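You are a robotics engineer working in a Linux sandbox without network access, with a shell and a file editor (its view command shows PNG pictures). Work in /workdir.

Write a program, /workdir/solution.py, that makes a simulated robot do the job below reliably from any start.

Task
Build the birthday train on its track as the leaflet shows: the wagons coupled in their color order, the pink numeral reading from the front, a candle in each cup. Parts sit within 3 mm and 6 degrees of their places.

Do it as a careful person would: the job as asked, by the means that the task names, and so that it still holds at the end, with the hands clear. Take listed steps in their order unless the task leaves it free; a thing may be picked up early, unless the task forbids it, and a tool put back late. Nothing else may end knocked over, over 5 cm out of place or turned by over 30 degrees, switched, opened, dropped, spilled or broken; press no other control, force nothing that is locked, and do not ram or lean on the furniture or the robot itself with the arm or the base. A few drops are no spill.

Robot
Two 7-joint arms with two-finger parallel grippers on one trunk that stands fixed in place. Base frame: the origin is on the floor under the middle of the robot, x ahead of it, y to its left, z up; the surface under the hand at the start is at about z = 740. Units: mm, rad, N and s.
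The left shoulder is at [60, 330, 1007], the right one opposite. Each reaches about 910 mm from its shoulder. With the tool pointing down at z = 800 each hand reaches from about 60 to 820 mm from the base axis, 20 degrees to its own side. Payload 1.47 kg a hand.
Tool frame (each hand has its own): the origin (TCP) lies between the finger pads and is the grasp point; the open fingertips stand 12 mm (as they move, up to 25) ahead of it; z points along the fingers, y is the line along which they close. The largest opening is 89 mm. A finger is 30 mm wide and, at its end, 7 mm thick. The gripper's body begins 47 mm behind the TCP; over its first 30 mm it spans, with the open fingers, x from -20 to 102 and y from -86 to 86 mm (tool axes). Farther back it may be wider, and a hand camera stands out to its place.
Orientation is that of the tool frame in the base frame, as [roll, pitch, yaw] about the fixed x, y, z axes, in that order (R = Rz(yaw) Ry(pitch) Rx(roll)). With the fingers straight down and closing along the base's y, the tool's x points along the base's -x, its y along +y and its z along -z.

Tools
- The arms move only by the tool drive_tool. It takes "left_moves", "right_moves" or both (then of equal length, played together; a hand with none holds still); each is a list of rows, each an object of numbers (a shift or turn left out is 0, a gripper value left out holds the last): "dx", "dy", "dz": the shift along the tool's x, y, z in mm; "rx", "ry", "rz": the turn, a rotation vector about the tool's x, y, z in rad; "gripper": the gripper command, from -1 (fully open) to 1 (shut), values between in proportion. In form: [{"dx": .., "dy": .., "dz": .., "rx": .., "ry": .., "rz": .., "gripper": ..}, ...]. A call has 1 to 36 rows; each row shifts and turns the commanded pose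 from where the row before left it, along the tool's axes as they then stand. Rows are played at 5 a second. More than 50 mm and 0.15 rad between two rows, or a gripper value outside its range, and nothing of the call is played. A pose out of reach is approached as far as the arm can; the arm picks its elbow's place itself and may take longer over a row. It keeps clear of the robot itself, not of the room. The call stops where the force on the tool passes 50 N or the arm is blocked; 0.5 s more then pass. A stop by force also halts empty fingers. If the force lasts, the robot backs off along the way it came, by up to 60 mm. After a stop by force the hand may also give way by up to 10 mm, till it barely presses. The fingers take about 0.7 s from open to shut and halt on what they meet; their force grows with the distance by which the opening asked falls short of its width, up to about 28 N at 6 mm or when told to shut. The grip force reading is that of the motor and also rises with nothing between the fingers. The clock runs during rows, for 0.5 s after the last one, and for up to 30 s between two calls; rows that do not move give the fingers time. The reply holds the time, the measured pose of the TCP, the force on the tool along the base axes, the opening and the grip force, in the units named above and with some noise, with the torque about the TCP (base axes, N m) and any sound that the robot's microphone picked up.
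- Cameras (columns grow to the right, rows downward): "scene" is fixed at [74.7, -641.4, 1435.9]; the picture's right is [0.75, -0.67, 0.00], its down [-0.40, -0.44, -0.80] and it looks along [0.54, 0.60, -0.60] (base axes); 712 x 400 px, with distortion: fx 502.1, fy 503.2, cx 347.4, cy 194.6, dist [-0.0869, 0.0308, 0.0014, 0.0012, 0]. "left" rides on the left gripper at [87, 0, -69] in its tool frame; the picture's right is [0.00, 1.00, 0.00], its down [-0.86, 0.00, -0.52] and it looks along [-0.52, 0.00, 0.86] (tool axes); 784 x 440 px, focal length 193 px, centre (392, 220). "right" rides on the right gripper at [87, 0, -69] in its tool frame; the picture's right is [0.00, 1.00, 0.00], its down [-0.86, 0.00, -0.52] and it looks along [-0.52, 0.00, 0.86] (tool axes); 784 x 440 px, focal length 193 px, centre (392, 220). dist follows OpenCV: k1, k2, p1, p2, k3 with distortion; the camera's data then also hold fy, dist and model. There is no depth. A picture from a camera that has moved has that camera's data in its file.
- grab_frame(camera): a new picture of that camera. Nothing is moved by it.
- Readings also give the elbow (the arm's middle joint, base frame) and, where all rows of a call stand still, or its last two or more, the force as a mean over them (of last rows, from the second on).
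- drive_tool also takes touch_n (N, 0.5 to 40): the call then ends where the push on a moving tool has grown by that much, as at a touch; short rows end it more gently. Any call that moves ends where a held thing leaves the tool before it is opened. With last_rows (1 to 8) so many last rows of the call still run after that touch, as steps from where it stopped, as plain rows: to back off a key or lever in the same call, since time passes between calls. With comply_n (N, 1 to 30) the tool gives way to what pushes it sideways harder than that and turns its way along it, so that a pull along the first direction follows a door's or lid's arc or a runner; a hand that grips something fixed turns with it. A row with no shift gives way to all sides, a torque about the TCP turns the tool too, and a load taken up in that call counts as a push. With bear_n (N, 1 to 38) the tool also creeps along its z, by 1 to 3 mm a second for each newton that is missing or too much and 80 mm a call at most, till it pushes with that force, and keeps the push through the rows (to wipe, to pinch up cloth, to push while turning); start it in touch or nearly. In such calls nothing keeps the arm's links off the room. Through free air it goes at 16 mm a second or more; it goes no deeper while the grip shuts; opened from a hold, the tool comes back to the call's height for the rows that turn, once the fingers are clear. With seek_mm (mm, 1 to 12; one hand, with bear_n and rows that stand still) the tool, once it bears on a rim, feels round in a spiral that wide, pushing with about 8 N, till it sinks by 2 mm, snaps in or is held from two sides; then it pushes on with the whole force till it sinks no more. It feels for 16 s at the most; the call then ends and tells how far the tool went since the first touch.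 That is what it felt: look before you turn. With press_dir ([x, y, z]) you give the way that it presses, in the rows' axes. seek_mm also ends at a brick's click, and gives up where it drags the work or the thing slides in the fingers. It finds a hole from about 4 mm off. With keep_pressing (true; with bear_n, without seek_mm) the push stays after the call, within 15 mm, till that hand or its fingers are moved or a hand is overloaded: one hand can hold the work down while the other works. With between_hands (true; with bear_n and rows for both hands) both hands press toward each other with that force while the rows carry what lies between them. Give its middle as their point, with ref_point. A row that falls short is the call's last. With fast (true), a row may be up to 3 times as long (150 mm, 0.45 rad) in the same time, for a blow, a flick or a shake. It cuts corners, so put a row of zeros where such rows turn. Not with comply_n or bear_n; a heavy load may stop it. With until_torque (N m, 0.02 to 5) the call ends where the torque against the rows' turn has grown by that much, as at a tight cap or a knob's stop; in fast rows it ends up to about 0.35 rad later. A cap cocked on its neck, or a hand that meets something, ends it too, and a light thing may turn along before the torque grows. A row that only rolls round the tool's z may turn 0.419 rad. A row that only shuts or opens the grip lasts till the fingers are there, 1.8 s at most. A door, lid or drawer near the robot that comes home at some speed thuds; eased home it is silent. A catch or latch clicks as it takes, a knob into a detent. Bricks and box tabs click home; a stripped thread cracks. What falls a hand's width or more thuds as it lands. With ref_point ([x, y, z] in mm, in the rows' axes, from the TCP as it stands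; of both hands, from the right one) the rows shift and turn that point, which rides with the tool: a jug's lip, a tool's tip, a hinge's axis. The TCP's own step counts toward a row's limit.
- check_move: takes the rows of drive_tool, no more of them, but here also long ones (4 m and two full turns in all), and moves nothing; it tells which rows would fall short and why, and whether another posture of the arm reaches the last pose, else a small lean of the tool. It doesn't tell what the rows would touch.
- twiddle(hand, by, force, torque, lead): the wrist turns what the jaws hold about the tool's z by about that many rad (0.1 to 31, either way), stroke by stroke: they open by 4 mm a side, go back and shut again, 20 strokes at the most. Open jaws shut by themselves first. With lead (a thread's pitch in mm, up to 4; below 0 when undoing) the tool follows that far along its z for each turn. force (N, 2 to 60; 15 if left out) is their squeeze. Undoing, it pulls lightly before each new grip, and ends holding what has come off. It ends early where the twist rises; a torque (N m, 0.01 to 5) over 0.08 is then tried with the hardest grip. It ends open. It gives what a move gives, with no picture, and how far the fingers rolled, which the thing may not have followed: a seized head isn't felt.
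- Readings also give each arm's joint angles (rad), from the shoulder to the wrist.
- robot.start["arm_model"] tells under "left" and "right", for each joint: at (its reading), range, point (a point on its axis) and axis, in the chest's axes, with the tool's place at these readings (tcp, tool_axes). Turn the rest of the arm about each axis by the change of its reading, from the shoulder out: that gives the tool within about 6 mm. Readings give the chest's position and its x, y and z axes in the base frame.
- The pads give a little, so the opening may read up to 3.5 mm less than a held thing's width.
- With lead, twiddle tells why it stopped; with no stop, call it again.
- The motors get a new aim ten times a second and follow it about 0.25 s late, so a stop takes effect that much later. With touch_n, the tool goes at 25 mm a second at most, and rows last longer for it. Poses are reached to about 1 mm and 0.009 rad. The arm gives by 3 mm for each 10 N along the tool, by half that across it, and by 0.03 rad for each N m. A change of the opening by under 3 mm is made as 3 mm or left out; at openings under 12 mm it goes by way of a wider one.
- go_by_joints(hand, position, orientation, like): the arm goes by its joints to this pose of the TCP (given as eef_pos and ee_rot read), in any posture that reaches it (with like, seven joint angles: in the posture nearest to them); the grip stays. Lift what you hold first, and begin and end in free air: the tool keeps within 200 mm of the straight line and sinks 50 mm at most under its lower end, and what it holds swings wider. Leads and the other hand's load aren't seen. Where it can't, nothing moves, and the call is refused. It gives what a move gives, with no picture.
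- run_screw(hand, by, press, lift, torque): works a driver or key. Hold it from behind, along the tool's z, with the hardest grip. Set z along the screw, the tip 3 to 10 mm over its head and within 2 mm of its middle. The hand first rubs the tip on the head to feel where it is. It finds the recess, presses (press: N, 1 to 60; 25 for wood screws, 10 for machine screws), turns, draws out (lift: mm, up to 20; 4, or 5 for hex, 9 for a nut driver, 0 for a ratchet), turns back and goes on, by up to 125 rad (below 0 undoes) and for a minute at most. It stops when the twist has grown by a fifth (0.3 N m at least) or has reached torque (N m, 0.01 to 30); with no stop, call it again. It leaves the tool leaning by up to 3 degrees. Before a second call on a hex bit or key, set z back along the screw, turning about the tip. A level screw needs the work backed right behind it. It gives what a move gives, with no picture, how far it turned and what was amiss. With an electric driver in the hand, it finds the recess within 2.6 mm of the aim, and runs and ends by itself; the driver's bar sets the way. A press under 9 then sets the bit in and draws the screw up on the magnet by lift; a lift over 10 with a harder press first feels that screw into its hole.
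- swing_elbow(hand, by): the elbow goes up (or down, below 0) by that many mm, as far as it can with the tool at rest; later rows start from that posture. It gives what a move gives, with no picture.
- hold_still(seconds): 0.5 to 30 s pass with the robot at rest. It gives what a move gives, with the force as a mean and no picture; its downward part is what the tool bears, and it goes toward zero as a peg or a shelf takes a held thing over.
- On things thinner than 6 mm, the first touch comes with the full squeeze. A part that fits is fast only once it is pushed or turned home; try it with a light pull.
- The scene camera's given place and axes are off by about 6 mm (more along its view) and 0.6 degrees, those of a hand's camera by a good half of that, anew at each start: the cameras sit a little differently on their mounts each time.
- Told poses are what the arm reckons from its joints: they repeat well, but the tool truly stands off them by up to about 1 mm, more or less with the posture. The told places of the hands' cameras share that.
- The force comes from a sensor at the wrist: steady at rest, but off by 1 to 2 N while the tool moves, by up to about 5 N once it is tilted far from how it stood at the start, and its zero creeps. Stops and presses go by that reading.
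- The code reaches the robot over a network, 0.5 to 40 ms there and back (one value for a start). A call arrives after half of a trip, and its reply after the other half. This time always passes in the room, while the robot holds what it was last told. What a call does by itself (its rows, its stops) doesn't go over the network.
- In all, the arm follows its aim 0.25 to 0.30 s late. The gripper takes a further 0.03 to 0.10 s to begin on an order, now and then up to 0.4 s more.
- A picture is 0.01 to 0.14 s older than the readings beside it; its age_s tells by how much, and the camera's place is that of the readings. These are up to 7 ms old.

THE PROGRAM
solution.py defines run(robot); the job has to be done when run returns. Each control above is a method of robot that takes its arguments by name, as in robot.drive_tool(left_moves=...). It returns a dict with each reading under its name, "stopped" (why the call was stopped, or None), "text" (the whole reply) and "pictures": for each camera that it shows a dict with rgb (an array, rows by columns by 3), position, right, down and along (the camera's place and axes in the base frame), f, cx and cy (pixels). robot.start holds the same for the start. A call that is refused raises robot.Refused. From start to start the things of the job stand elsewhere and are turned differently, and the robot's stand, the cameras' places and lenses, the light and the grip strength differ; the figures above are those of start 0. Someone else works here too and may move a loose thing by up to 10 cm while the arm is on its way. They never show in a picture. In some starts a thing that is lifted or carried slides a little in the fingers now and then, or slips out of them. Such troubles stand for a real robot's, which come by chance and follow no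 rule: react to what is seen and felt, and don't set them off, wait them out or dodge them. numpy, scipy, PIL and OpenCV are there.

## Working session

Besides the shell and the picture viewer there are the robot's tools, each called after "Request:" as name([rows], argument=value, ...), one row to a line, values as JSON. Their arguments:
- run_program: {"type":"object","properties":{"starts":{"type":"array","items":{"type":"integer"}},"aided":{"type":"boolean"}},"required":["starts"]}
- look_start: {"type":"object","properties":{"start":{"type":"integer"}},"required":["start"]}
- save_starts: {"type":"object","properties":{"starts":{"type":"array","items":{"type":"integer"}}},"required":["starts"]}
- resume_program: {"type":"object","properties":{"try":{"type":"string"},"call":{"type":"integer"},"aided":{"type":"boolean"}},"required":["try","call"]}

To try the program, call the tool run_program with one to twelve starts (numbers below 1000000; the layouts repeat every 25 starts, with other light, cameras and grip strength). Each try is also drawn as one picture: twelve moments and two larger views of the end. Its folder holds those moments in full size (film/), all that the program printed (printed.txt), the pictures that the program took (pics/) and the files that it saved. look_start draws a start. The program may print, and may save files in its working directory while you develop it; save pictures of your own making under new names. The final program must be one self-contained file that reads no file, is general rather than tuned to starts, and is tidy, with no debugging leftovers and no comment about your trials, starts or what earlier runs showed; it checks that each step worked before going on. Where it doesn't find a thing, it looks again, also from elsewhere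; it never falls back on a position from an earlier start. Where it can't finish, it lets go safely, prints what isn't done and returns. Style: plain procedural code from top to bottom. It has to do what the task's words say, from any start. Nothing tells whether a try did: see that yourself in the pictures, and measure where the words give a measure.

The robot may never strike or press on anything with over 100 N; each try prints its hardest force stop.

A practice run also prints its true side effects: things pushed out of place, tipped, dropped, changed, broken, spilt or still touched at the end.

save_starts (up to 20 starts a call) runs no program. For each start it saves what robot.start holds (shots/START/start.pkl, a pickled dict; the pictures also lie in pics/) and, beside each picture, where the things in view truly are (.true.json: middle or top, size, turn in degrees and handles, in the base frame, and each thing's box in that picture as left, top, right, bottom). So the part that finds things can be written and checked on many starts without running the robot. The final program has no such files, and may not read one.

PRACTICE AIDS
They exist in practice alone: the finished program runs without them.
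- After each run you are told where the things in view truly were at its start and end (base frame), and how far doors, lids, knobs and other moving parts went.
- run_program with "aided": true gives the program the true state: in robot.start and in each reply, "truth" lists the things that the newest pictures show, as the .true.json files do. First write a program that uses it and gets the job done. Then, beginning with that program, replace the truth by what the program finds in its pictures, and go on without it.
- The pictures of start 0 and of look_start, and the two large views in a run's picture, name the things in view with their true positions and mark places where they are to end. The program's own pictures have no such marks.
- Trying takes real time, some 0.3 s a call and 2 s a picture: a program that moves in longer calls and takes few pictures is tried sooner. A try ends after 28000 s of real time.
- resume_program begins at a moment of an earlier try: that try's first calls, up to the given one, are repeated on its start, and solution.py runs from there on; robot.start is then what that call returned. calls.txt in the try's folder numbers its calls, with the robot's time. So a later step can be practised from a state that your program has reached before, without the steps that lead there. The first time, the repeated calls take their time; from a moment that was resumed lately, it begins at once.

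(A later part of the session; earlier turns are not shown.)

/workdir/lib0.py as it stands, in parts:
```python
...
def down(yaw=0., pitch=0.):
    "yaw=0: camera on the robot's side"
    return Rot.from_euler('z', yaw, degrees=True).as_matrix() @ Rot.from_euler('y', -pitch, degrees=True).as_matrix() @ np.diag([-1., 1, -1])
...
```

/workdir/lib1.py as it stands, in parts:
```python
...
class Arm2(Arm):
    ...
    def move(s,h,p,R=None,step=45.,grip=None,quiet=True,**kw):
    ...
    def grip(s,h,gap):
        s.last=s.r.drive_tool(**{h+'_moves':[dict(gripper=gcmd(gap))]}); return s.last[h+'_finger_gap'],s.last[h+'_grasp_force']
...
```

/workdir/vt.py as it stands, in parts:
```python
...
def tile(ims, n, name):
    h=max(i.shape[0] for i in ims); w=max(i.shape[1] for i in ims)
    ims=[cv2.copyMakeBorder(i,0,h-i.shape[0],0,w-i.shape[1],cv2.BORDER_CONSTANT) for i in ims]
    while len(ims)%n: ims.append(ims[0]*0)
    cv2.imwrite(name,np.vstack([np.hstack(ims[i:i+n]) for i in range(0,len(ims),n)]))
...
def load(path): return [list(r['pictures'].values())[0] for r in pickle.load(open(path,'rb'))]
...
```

View /workdir/view/f.png

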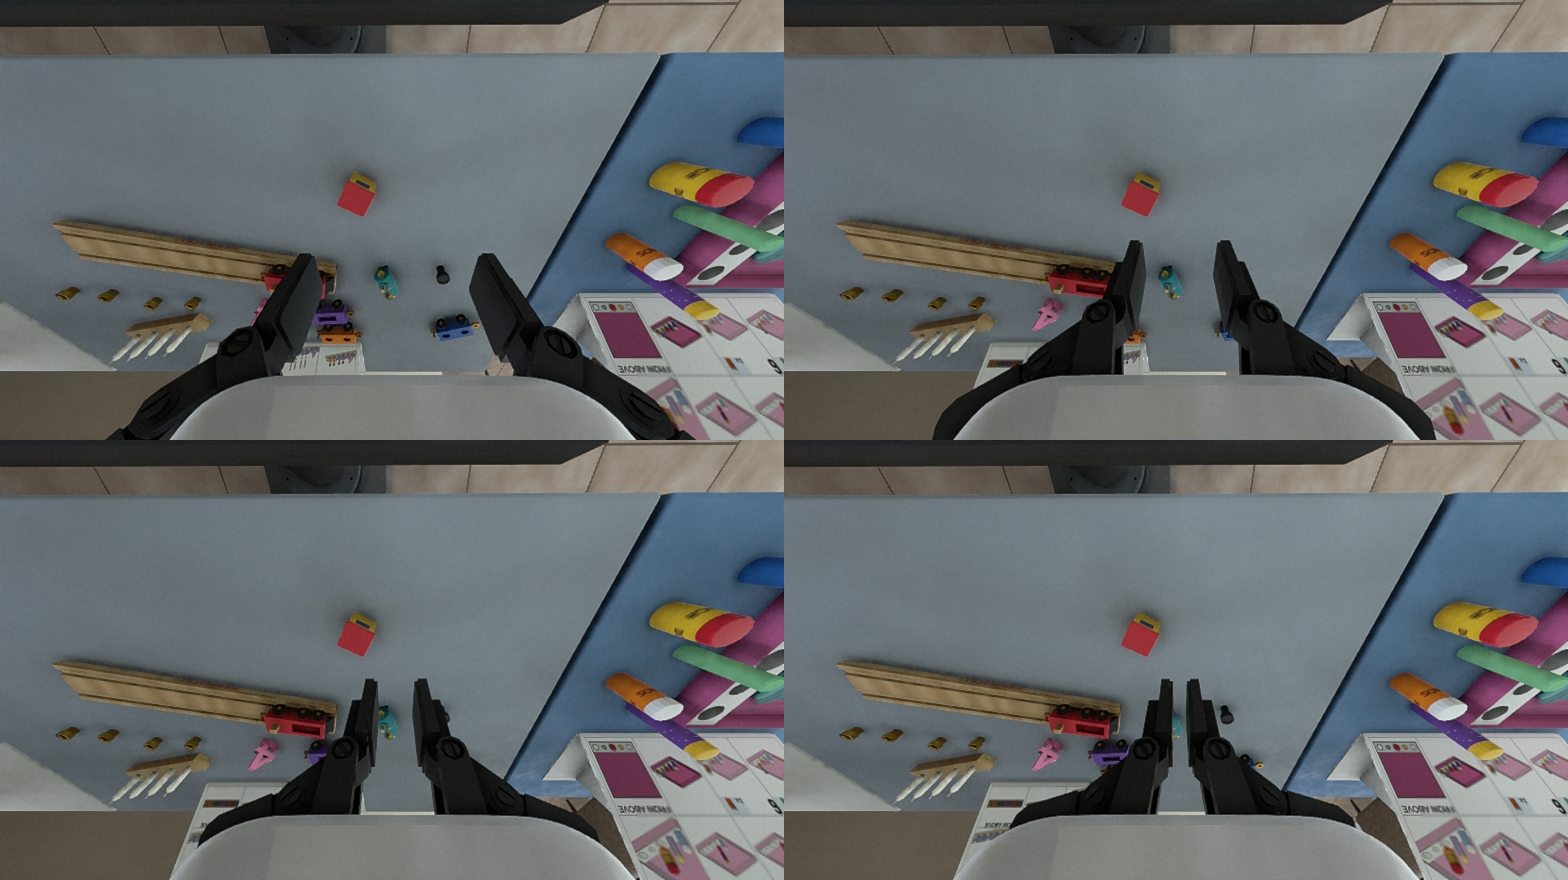

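```bash
cd /workdir && cat > f1.py <<'E'
from geo import *; from vt import *; from lib0 import rpy
D=pickle.load(open('cals.pkl','rb'))
ims=[]
for d in D:
    r=d['fingers'][0]; h=d['hand']; p=r['pictures'][h]; st=r['state']; R=rpy(st[h+'_ee_rot']); T=np.array(st[h+'_eef_pos'])
    print(np.round((p['position']-T)@R,2), np.round(p['along']@R,4), np.round(p['right']@R,4))
d=D[0]
for k in (0,2,4):
    im=bgr(d['fingers'][k]['pictures'][d['hand']])[225:385,290:610]
    im=(255*(im/255.)**.55).astype(np.uint8)
    ims.append(cv2.resize(im,None,fx=4,fy=4,interpolation=cv2.INTER_CUBIC)[:,:] )
tile([ims[0][:,500:],ims[2][:,150:930]],2,'view/f.png')
E
python3 f1.py
```

```text
[ 86.2    0.92 -70.7 ] [-0.5155  0.0013  0.8569] [ 0.      1.     -0.0015]
[ 8.55e+01 -1.00e-02 -6.92e+01] [-5.156e-01  8.000e-04  8.568e-01] [-2.0e-04  1.0e+00 -1.1e-03]
[ 85.24   0.84 -68.53] [-0.5182 -0.0009  0.8553] [0.     1.     0.0012]
[ 85.3   -0.24 -69.4 ] [-5.185e-01 -2.000e-04  8.550e-01] [-8.e-04  1.e+00 -3.e-04]
[ 86.54   0.71 -70.73] [-0.5172 -0.0018  0.8559] [-6.0e-04  1.0e+00  1.8e-03]
[ 85.2   -0.39 -68.8 ] [-0.5174 -0.0009  0.8557] [1.0e-04 1.0e+00 1.1e-03]
```

View /workdir/view/f.png

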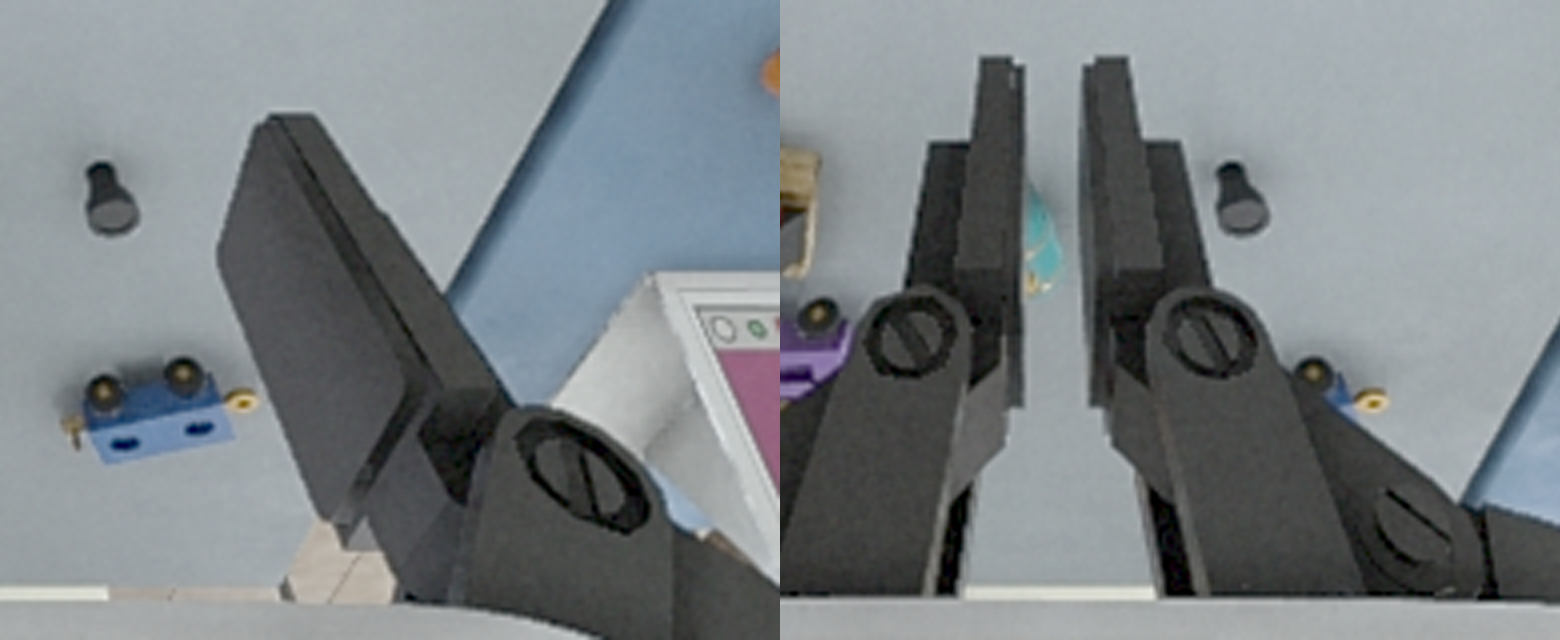

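```bash
cd /workdir && cat > f1.py <<'E'
from geo import *; from vt import *; from lib0 import rpy
D=pickle.load(open('cals.pkl','rb'))
for d in D[:3]:
  h=d['hand']
  print(d['start'],h)
  for r in d['fingers'][:2]+d['rest']:
    p=r['pictures'][h]; st=r['state']; R=rpy(st[h+'_ee_rot']); T=np.array(st[h+'_eef_pos'])
    print('  ',np.round((p['position']-T)@R,2), np.round(p['along']@R,4), np.round(p['right']@R,4))
import glob
fs=[]
for s in range(25):
    S=pickle.load(open(f'shots/{s}/start.pkl','rb'))
    o=[]
    for h in ('left','right'):
        p=S['pictures'][h]; R=rpy(S[h+'_ee_rot']); T=np.array(S[h+'_eef_pos'])
        o.append((np.round((p['position']-T)@R,1),p['f'],p['cx'],p['cy'],p.get('dist')))
    print(s,o)
E
python3 f1.py
```

```text
15 left
   [ 86.2    0.92 -70.7 ] [-0.5155  0.0013  0.8569] [ 0.      1.     -0.0015]
   [ 86.2    0.92 -70.7 ] [-0.5155  0.0013  0.8569] [-1.0e-04  1.0e+00 -1.6e-03]
   [ 86.3    0.38 -70.7 ] [-0.515   0.002   0.8571] [ 0.0018  1.0001 -0.0014]
   [ 86.34   0.94 -70.66] [-5.162e-01 -6.000e-04  8.566e-01] [-4.e-04  1.e+00  4.e-04]
   [ 86.48   0.75 -70.47] [-0.5163  0.0012  0.8564] [ 1.0e-04  1.0e+00 -1.3e-03]
   [ 86.74   0.66 -70.59] [-0.5179  0.0015  0.8554] [ 1.0e-04  1.0e+00 -1.6e-03]
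   [ 86.62   0.63 -70.5 ] [-5.185e-01  7.000e-04  8.550e-01] [ 7.e-04  1.e+00 -3.e-04]
   [ 86.21   0.78 -70.57] [-0.5168 -0.0018  0.8561] [0.001  1.     0.0027]
   [ 86.46   0.71 -70.64] [-5.185e-01 -7.000e-04  8.552e-01] [8.0e-04 1.0e+00 1.2e-03]
   [ 86.4    0.65 -70.77] [-0.5169  0.0028  0.8561] [ 0.0016  1.     -0.0024]
   [ 86.34   0.79 -70.57] [-5.148e-01  4.000e-04  8.573e-01] [ 2.e-04  1.e+00 -3.e-04]
15 right
   [ 8.55e+01 -1.00e-02 -6.92e+01] [-5.156e-01  8.000e-04  8.568e-01] [-2.0e-04  1.0e+00 -1.1e-03]
   [ 8.55e+01 -1.00e-02 -6.92e+01] [-0.5156  0.0009  0.8568] [-1.0e-04  1.0e+00 -1.1e-03]
   [ 85.59  -0.11 -69.01] [-0.5156  0.0018  0.8569] [ 1.0e-04  1.0e+00 -2.1e-03]
   [ 85.32  -0.19 -69.17] [-0.5156  0.001   0.8568] [-5.0e-04  1.0e+00 -1.3e-03]
   [ 8.545e+01  3.000e-02 -6.888e+01] [-0.5154  0.0027  0.857 ] [ 1.0000e-03  1.0001e+00 -2.5000e-03]
   [ 85.45  -0.21 -68.81] [-5.159e-01  4.000e-04  8.566e-01] [ 1.e-04  1.e+00 -5.e-04]
   [ 8.579e+01 -7.000e-02 -6.881e+01] [-0.5164  0.0018  0.8564] [ 9.0e-04  1.0e+00 -1.5e-03]
   [ 8.512e+01 -8.000e-02 -6.894e+01] [-5.179e-01  1.000e-04  8.555e-01] [ 2.e-04  1.e+00 -1.e-04]
   [ 85.51  -0.42 -68.79] [-0.5171 -0.0018  0.856 ] [-5.0000e-04  1.0001e+00  1.8000e-03]
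   [ 85.51  -0.21 -68.83] [-0.5159  0.      0.8567] [1.500e-03 9.999e-01 9.000e-04]
   [ 85.31  -0.24 -69.34] [-0.516   0.0021  0.8566] [ 0.0015  1.     -0.0016]
16 left
   [ 85.24   0.84 -68.53] [-0.5182 -0.0009  0.8553] [0.     1.     0.0012]
   [ 85.24   0.84 -68.53] [-0.5182 -0.0009  0.8553] [0.     1.     0.0011]
   [ 85.01   0.7  -68.4 ] [-5.181e-01 -7.000e-04  8.553e-01] [0.001  1.     0.0014]
   [ 85.13   0.58 -68.37] [-0.5181  0.0021  0.8553] [ 0.0012  1.0001 -0.0017]
   [ 85.18   0.57 -68.6 ] [-5.17e-01 -5.00e-04  8.56e-01] [0.0014 0.9999 0.0015]
   [ 84.89   0.49 -68.37] [-5.168e-01 -2.000e-04  8.561e-01] [4.e-04 1.e+00 6.e-04]
   [ 85.38   1.09 -68.3 ] [-5.169e-01 -2.000e-04  8.561e-01] [9.000e-04 9.999e-01 8.000e-04]
   [ 85.04   0.8  -68.3 ] [-0.5173  0.0013  0.8558] [ 8.0e-04  1.0e+00 -1.1e-03]
   [ 85.41   0.8  -68.45] [-5.161e-01  6.000e-04  8.566e-01] [1.5e-03 1.0e+00 2.0e-04]
   [ 85.2    0.67 -68.63] [-5.169e-01 -7.000e-04  8.561e-01] [6.0e-04 1.0e+00 1.2e-03]
   [ 85.24   0.76 -68.33] [-5.185e-01 -8.000e-04  8.552e-01] [3.e-04 1.e+00 1.e-03]
0 [(array([ 87.3,   0.7, -70.2]), 192.9, 392.0, 220.0, None), (array([ 85. ,  -0.2, -69.2]), 192.9, 392.0, 220.0, None)]
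1 [(array([ 86.8,   0.8, -70.4]), 192.9, 392.0, 220.0, None), (array([ 85.2,  -0.1, -69.4]), 192.9, 392.0, 220.0, None)]
2 [(array([ 86.4,   0.7, -70.6]), 192.9, 392.0, 220.0, None), (array([ 83.4,   0. , -66. ]), 192.9, 392.0, 220.0, None)]
3 [(array([ 86.4,   0.5, -70.7]), 192.9, 392.0, 220.0, None), (array([ 85.1,   0.1, -69.2]), 192.9, 392.0, 220.0, None)]
4 [(array([ 86.6,   0.6, -70.6]), 192.9, 392.0, 220.0, None), (array([ 85.1,  -0.1, -69.3]), 192.9, 392.0, 220.0, None)]
5 [(array([ 86. ,   0.8, -70.8]), 192.9, 392.0, 220.0, None), (array([ 84.8,  -0.4, -69.5]), 192.9, 392.0, 220.0, None)]
6 [(array([ 86.3,   0.7, -70.5]), 192.9, 392.0, 220.0, None), (array([ 85.2,  -0.2, -68.9]), 192.9, 392.0, 220.0, None)]
7 [(array([ 86.3,   0.4, -70.5]), 192.9, 392.0, 220.0, None), (array([ 84.8,   0.1, -69.2]), 192.9, 392.0, 220.0, None)]
8 [(array([ 86.7,   0.7, -70.6]), 192.9, 392.0, 220.0, None), (array([ 85.1,  -0. , -69.3]), 192.9, 392.0, 220.0, None)]
9 [(array([ 86.6,   0.5, -70.6]), 192.9, 392.0, 220.0, None), (array([ 87. ,  -0.1, -67.9]), 192.9, 392.0, 220.0, None)]
10 [(array([ 86.5,   0.9, -70.4]), 192.9, 392.0, 220.0, None), (array([ 85.1,  -0.1, -68.9]), 192.9, 392.0, 220.0, None)]
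11 [(array([ 86.3,   0.6, -70.6]), 192.9, 392.0, 220.0, None), (array([ 85.2,  -0.3, -69. ]), 192.9, 392.0, 220.0, None)]
12 [(array([ 86.5,   0.7, -70.6]), 192.9, 392.0, 220.0, None), (array([ 85. ,   0.2, -69.2]), 192.9, 392.0, 220.0, None)]
13 [(array([ 86. ,   0.7, -70.8]), 192.9, 392.0, 220.0, None), (array([ 85.4,   0.1, -69.5]), 192.9, 392.0, 220.0, None)]
14 [(array([ 86.5,   0.8, -70.5]), 192.9, 392.0, 220.0, None), (array([ 85.1,   0.2, -69.1]), 192.9, 392.0, 220.0, None)]
15 [(array([ 86.3,   0.7, -70.6]), 192.9, 392.0, 220.0, None), (array([ 85.7,  -0. , -68.7]), 192.9, 392.0, 220.0, None)]
16 [(array([ 85.2,   0.8, -68.2]), 192.9, 392.0, 220.0, None), (array([ 85.2,  -0.1, -69.3]), 192.9, 392.0, 220.0, None)]
17 [(array([ 86.5,   0.8, -70.7]), 192.9, 392.0, 220.0, None), (array([ 85.1,   0.1, -69. ]), 192.9, 392.0, 220.0, None)]
18 [(array([ 86.3,   0.7, -70.4]), 192.9, 392.0, 220.0, None), (array([ 85.1,  -0.2, -69.3]), 192.9, 392.0, 220.0, None)]
19 [(array([ 86.3,   0.7, -70.6]), 192.9, 392.0, 220.0, None), (array([ 85.1,  -0.1, -69.3]), 192.9, 392.0, 220.0, None)]
20 [(array([ 86.4,   0.6, -70.5]), 192.9, 392.0, 220.0, None), (array([ 85. ,  -0. , -69.2]), 192.9, 392.0, 220.0, None)]
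21 [(array([ 86.5,   0.7, -70.4]), 192.9, 392.0, 220.0, None), (array([ 85.4,  -0.1, -69.3]), 192.9, 392.0, 220.0, None)]
22 [(array([ 86.3,   0.6, -70.5]), 192.9, 392.0, 220.0, None), (array([ 85.1,  -0. , -69.2]), 192.9, 392.0, 220.0, None)]
23 [(array([ 86.5,   0.5, -70.4]), 192.9, 392.0, 220.0, None), (array([ 85.2,   0.2, -69.1]), 192.9, 392.0, 220.0, None)]
24 [(array([ 86.6,   0.8, -70.6]), 192.9, 392.0, 220.0, None), (array([ 85.2,  -0.1, -69. ]), 192.9, 392.0, 220.0, None)]
```

```bash
cd /workdir && cat > f1.py <<'E'
from geo import *; from vt import *; from lib0 import rpy
import json,glob,collections
ims=[];names=collections.Counter()
for s in range(25):
    S=pickle.load(open(f'shots/{s}/start.pkl','rb')); T={}
    for f in glob.glob(f'shots/{s}/pics/*.true.json'):
        J=json.load(open(f)); J=J if isinstance(J,list) else J.get('things',J)
        for t in J: T[t['name']]=t
    names.update(T.keys())
    if s==0: print(T['number four'])
    ims.append(cv2.resize(bgr(S['pictures']['scene'])[:,100:660],None,fx=.56,fy=.56,interpolation=cv2.INTER_AREA))
print(names)
tile(ims,5,'view/f.png')
E
python3 f1.py
```

```text
{'name': 'number four', 'centre': [612.0, -371.0, 772.0], 'size': [40.0, 16.0, 64.0], 'yaw': 24.0, 'tilt': 0, 'foot_top_z': [740.0, 804.0], 'box': [62, 212, 120, 247]}
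Counter({'train track': 25, 'engine boiler': 25, 'smoke stack': 25, 'engine cab': 25, 'purple wagon': 25, 'blue wagon': 25, 'orange wagon': 25, 'number four': 25, 'candle cup': 25, 'birthday candle': 25})
```

View /workdir/view/f.png

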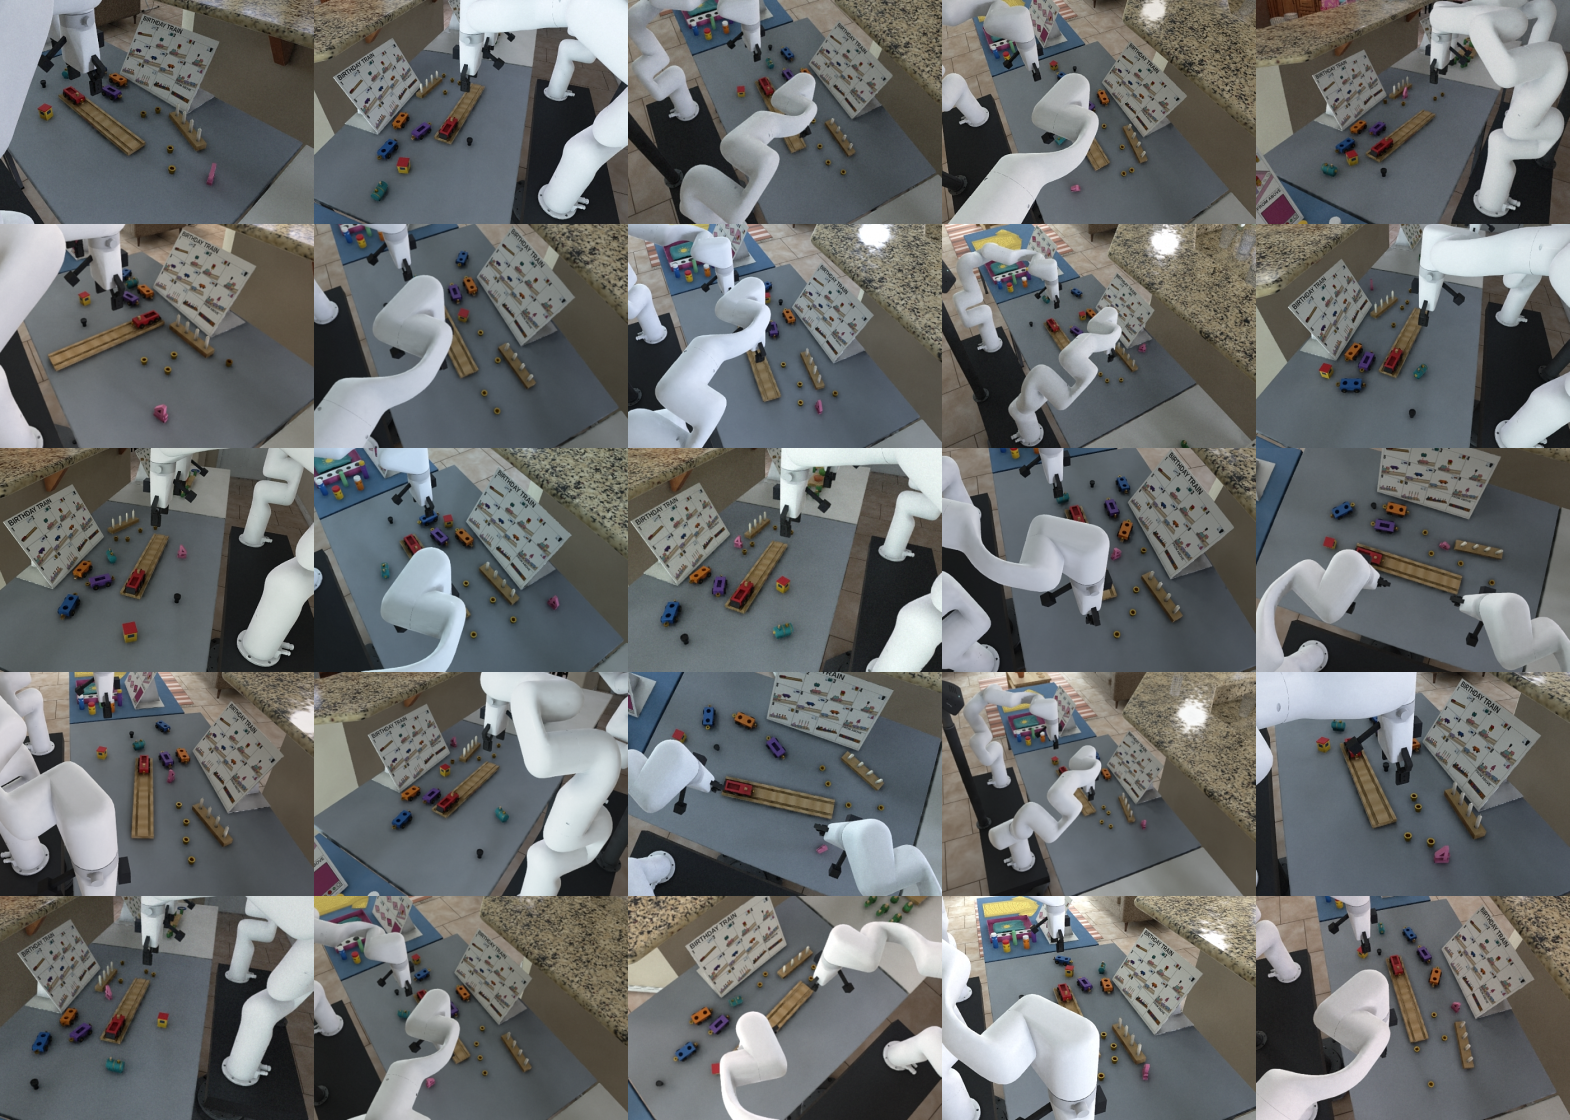

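```bash
cd /workdir && cat > solution.py <<'E'
import sys, os
sys.path.insert(0, '/workdir')
from lib1 import *
def run(robot):
    a = Arm2(robot)
    out={'truth':robot.start['truth'],'fingers':{},'survey':[]}
    def snap(h):
        r=a.snap(h); p=r['pictures'][h]; p['state']={k:v for k,v in a.last.items() if k.startswith(h)}; p['hand']=h; p['truth']=r['truth']; return p
    park={'left':[330,480,1000],'right':[330,-480,1000]}
    for h in park: a.move(h,park[h],down())
    for h,s in (('left',1),('right',-1)):
        a.move(h,[380,s*370,1000],down(0,12)); out['fingers'][h]=[]
        for g in (16,50):
            a.grip(h,g); a.move(h,a.cmd[h][0]); out['fingers'][h].append(snap(h))
        a.grip(h,88.8)
        for x,y in ((380,370),(380,120),(620,120),(620,370)):
            a.move(h,[x,s*y,1000],down(0,12)); a.move(h,a.cmd[h][0]); out['survey'].append(snap(h))
        a.move(h,park[h],down())
    pickle.dump(out, open('log.pkl','wb'))
E
```

```text
(no output)
```

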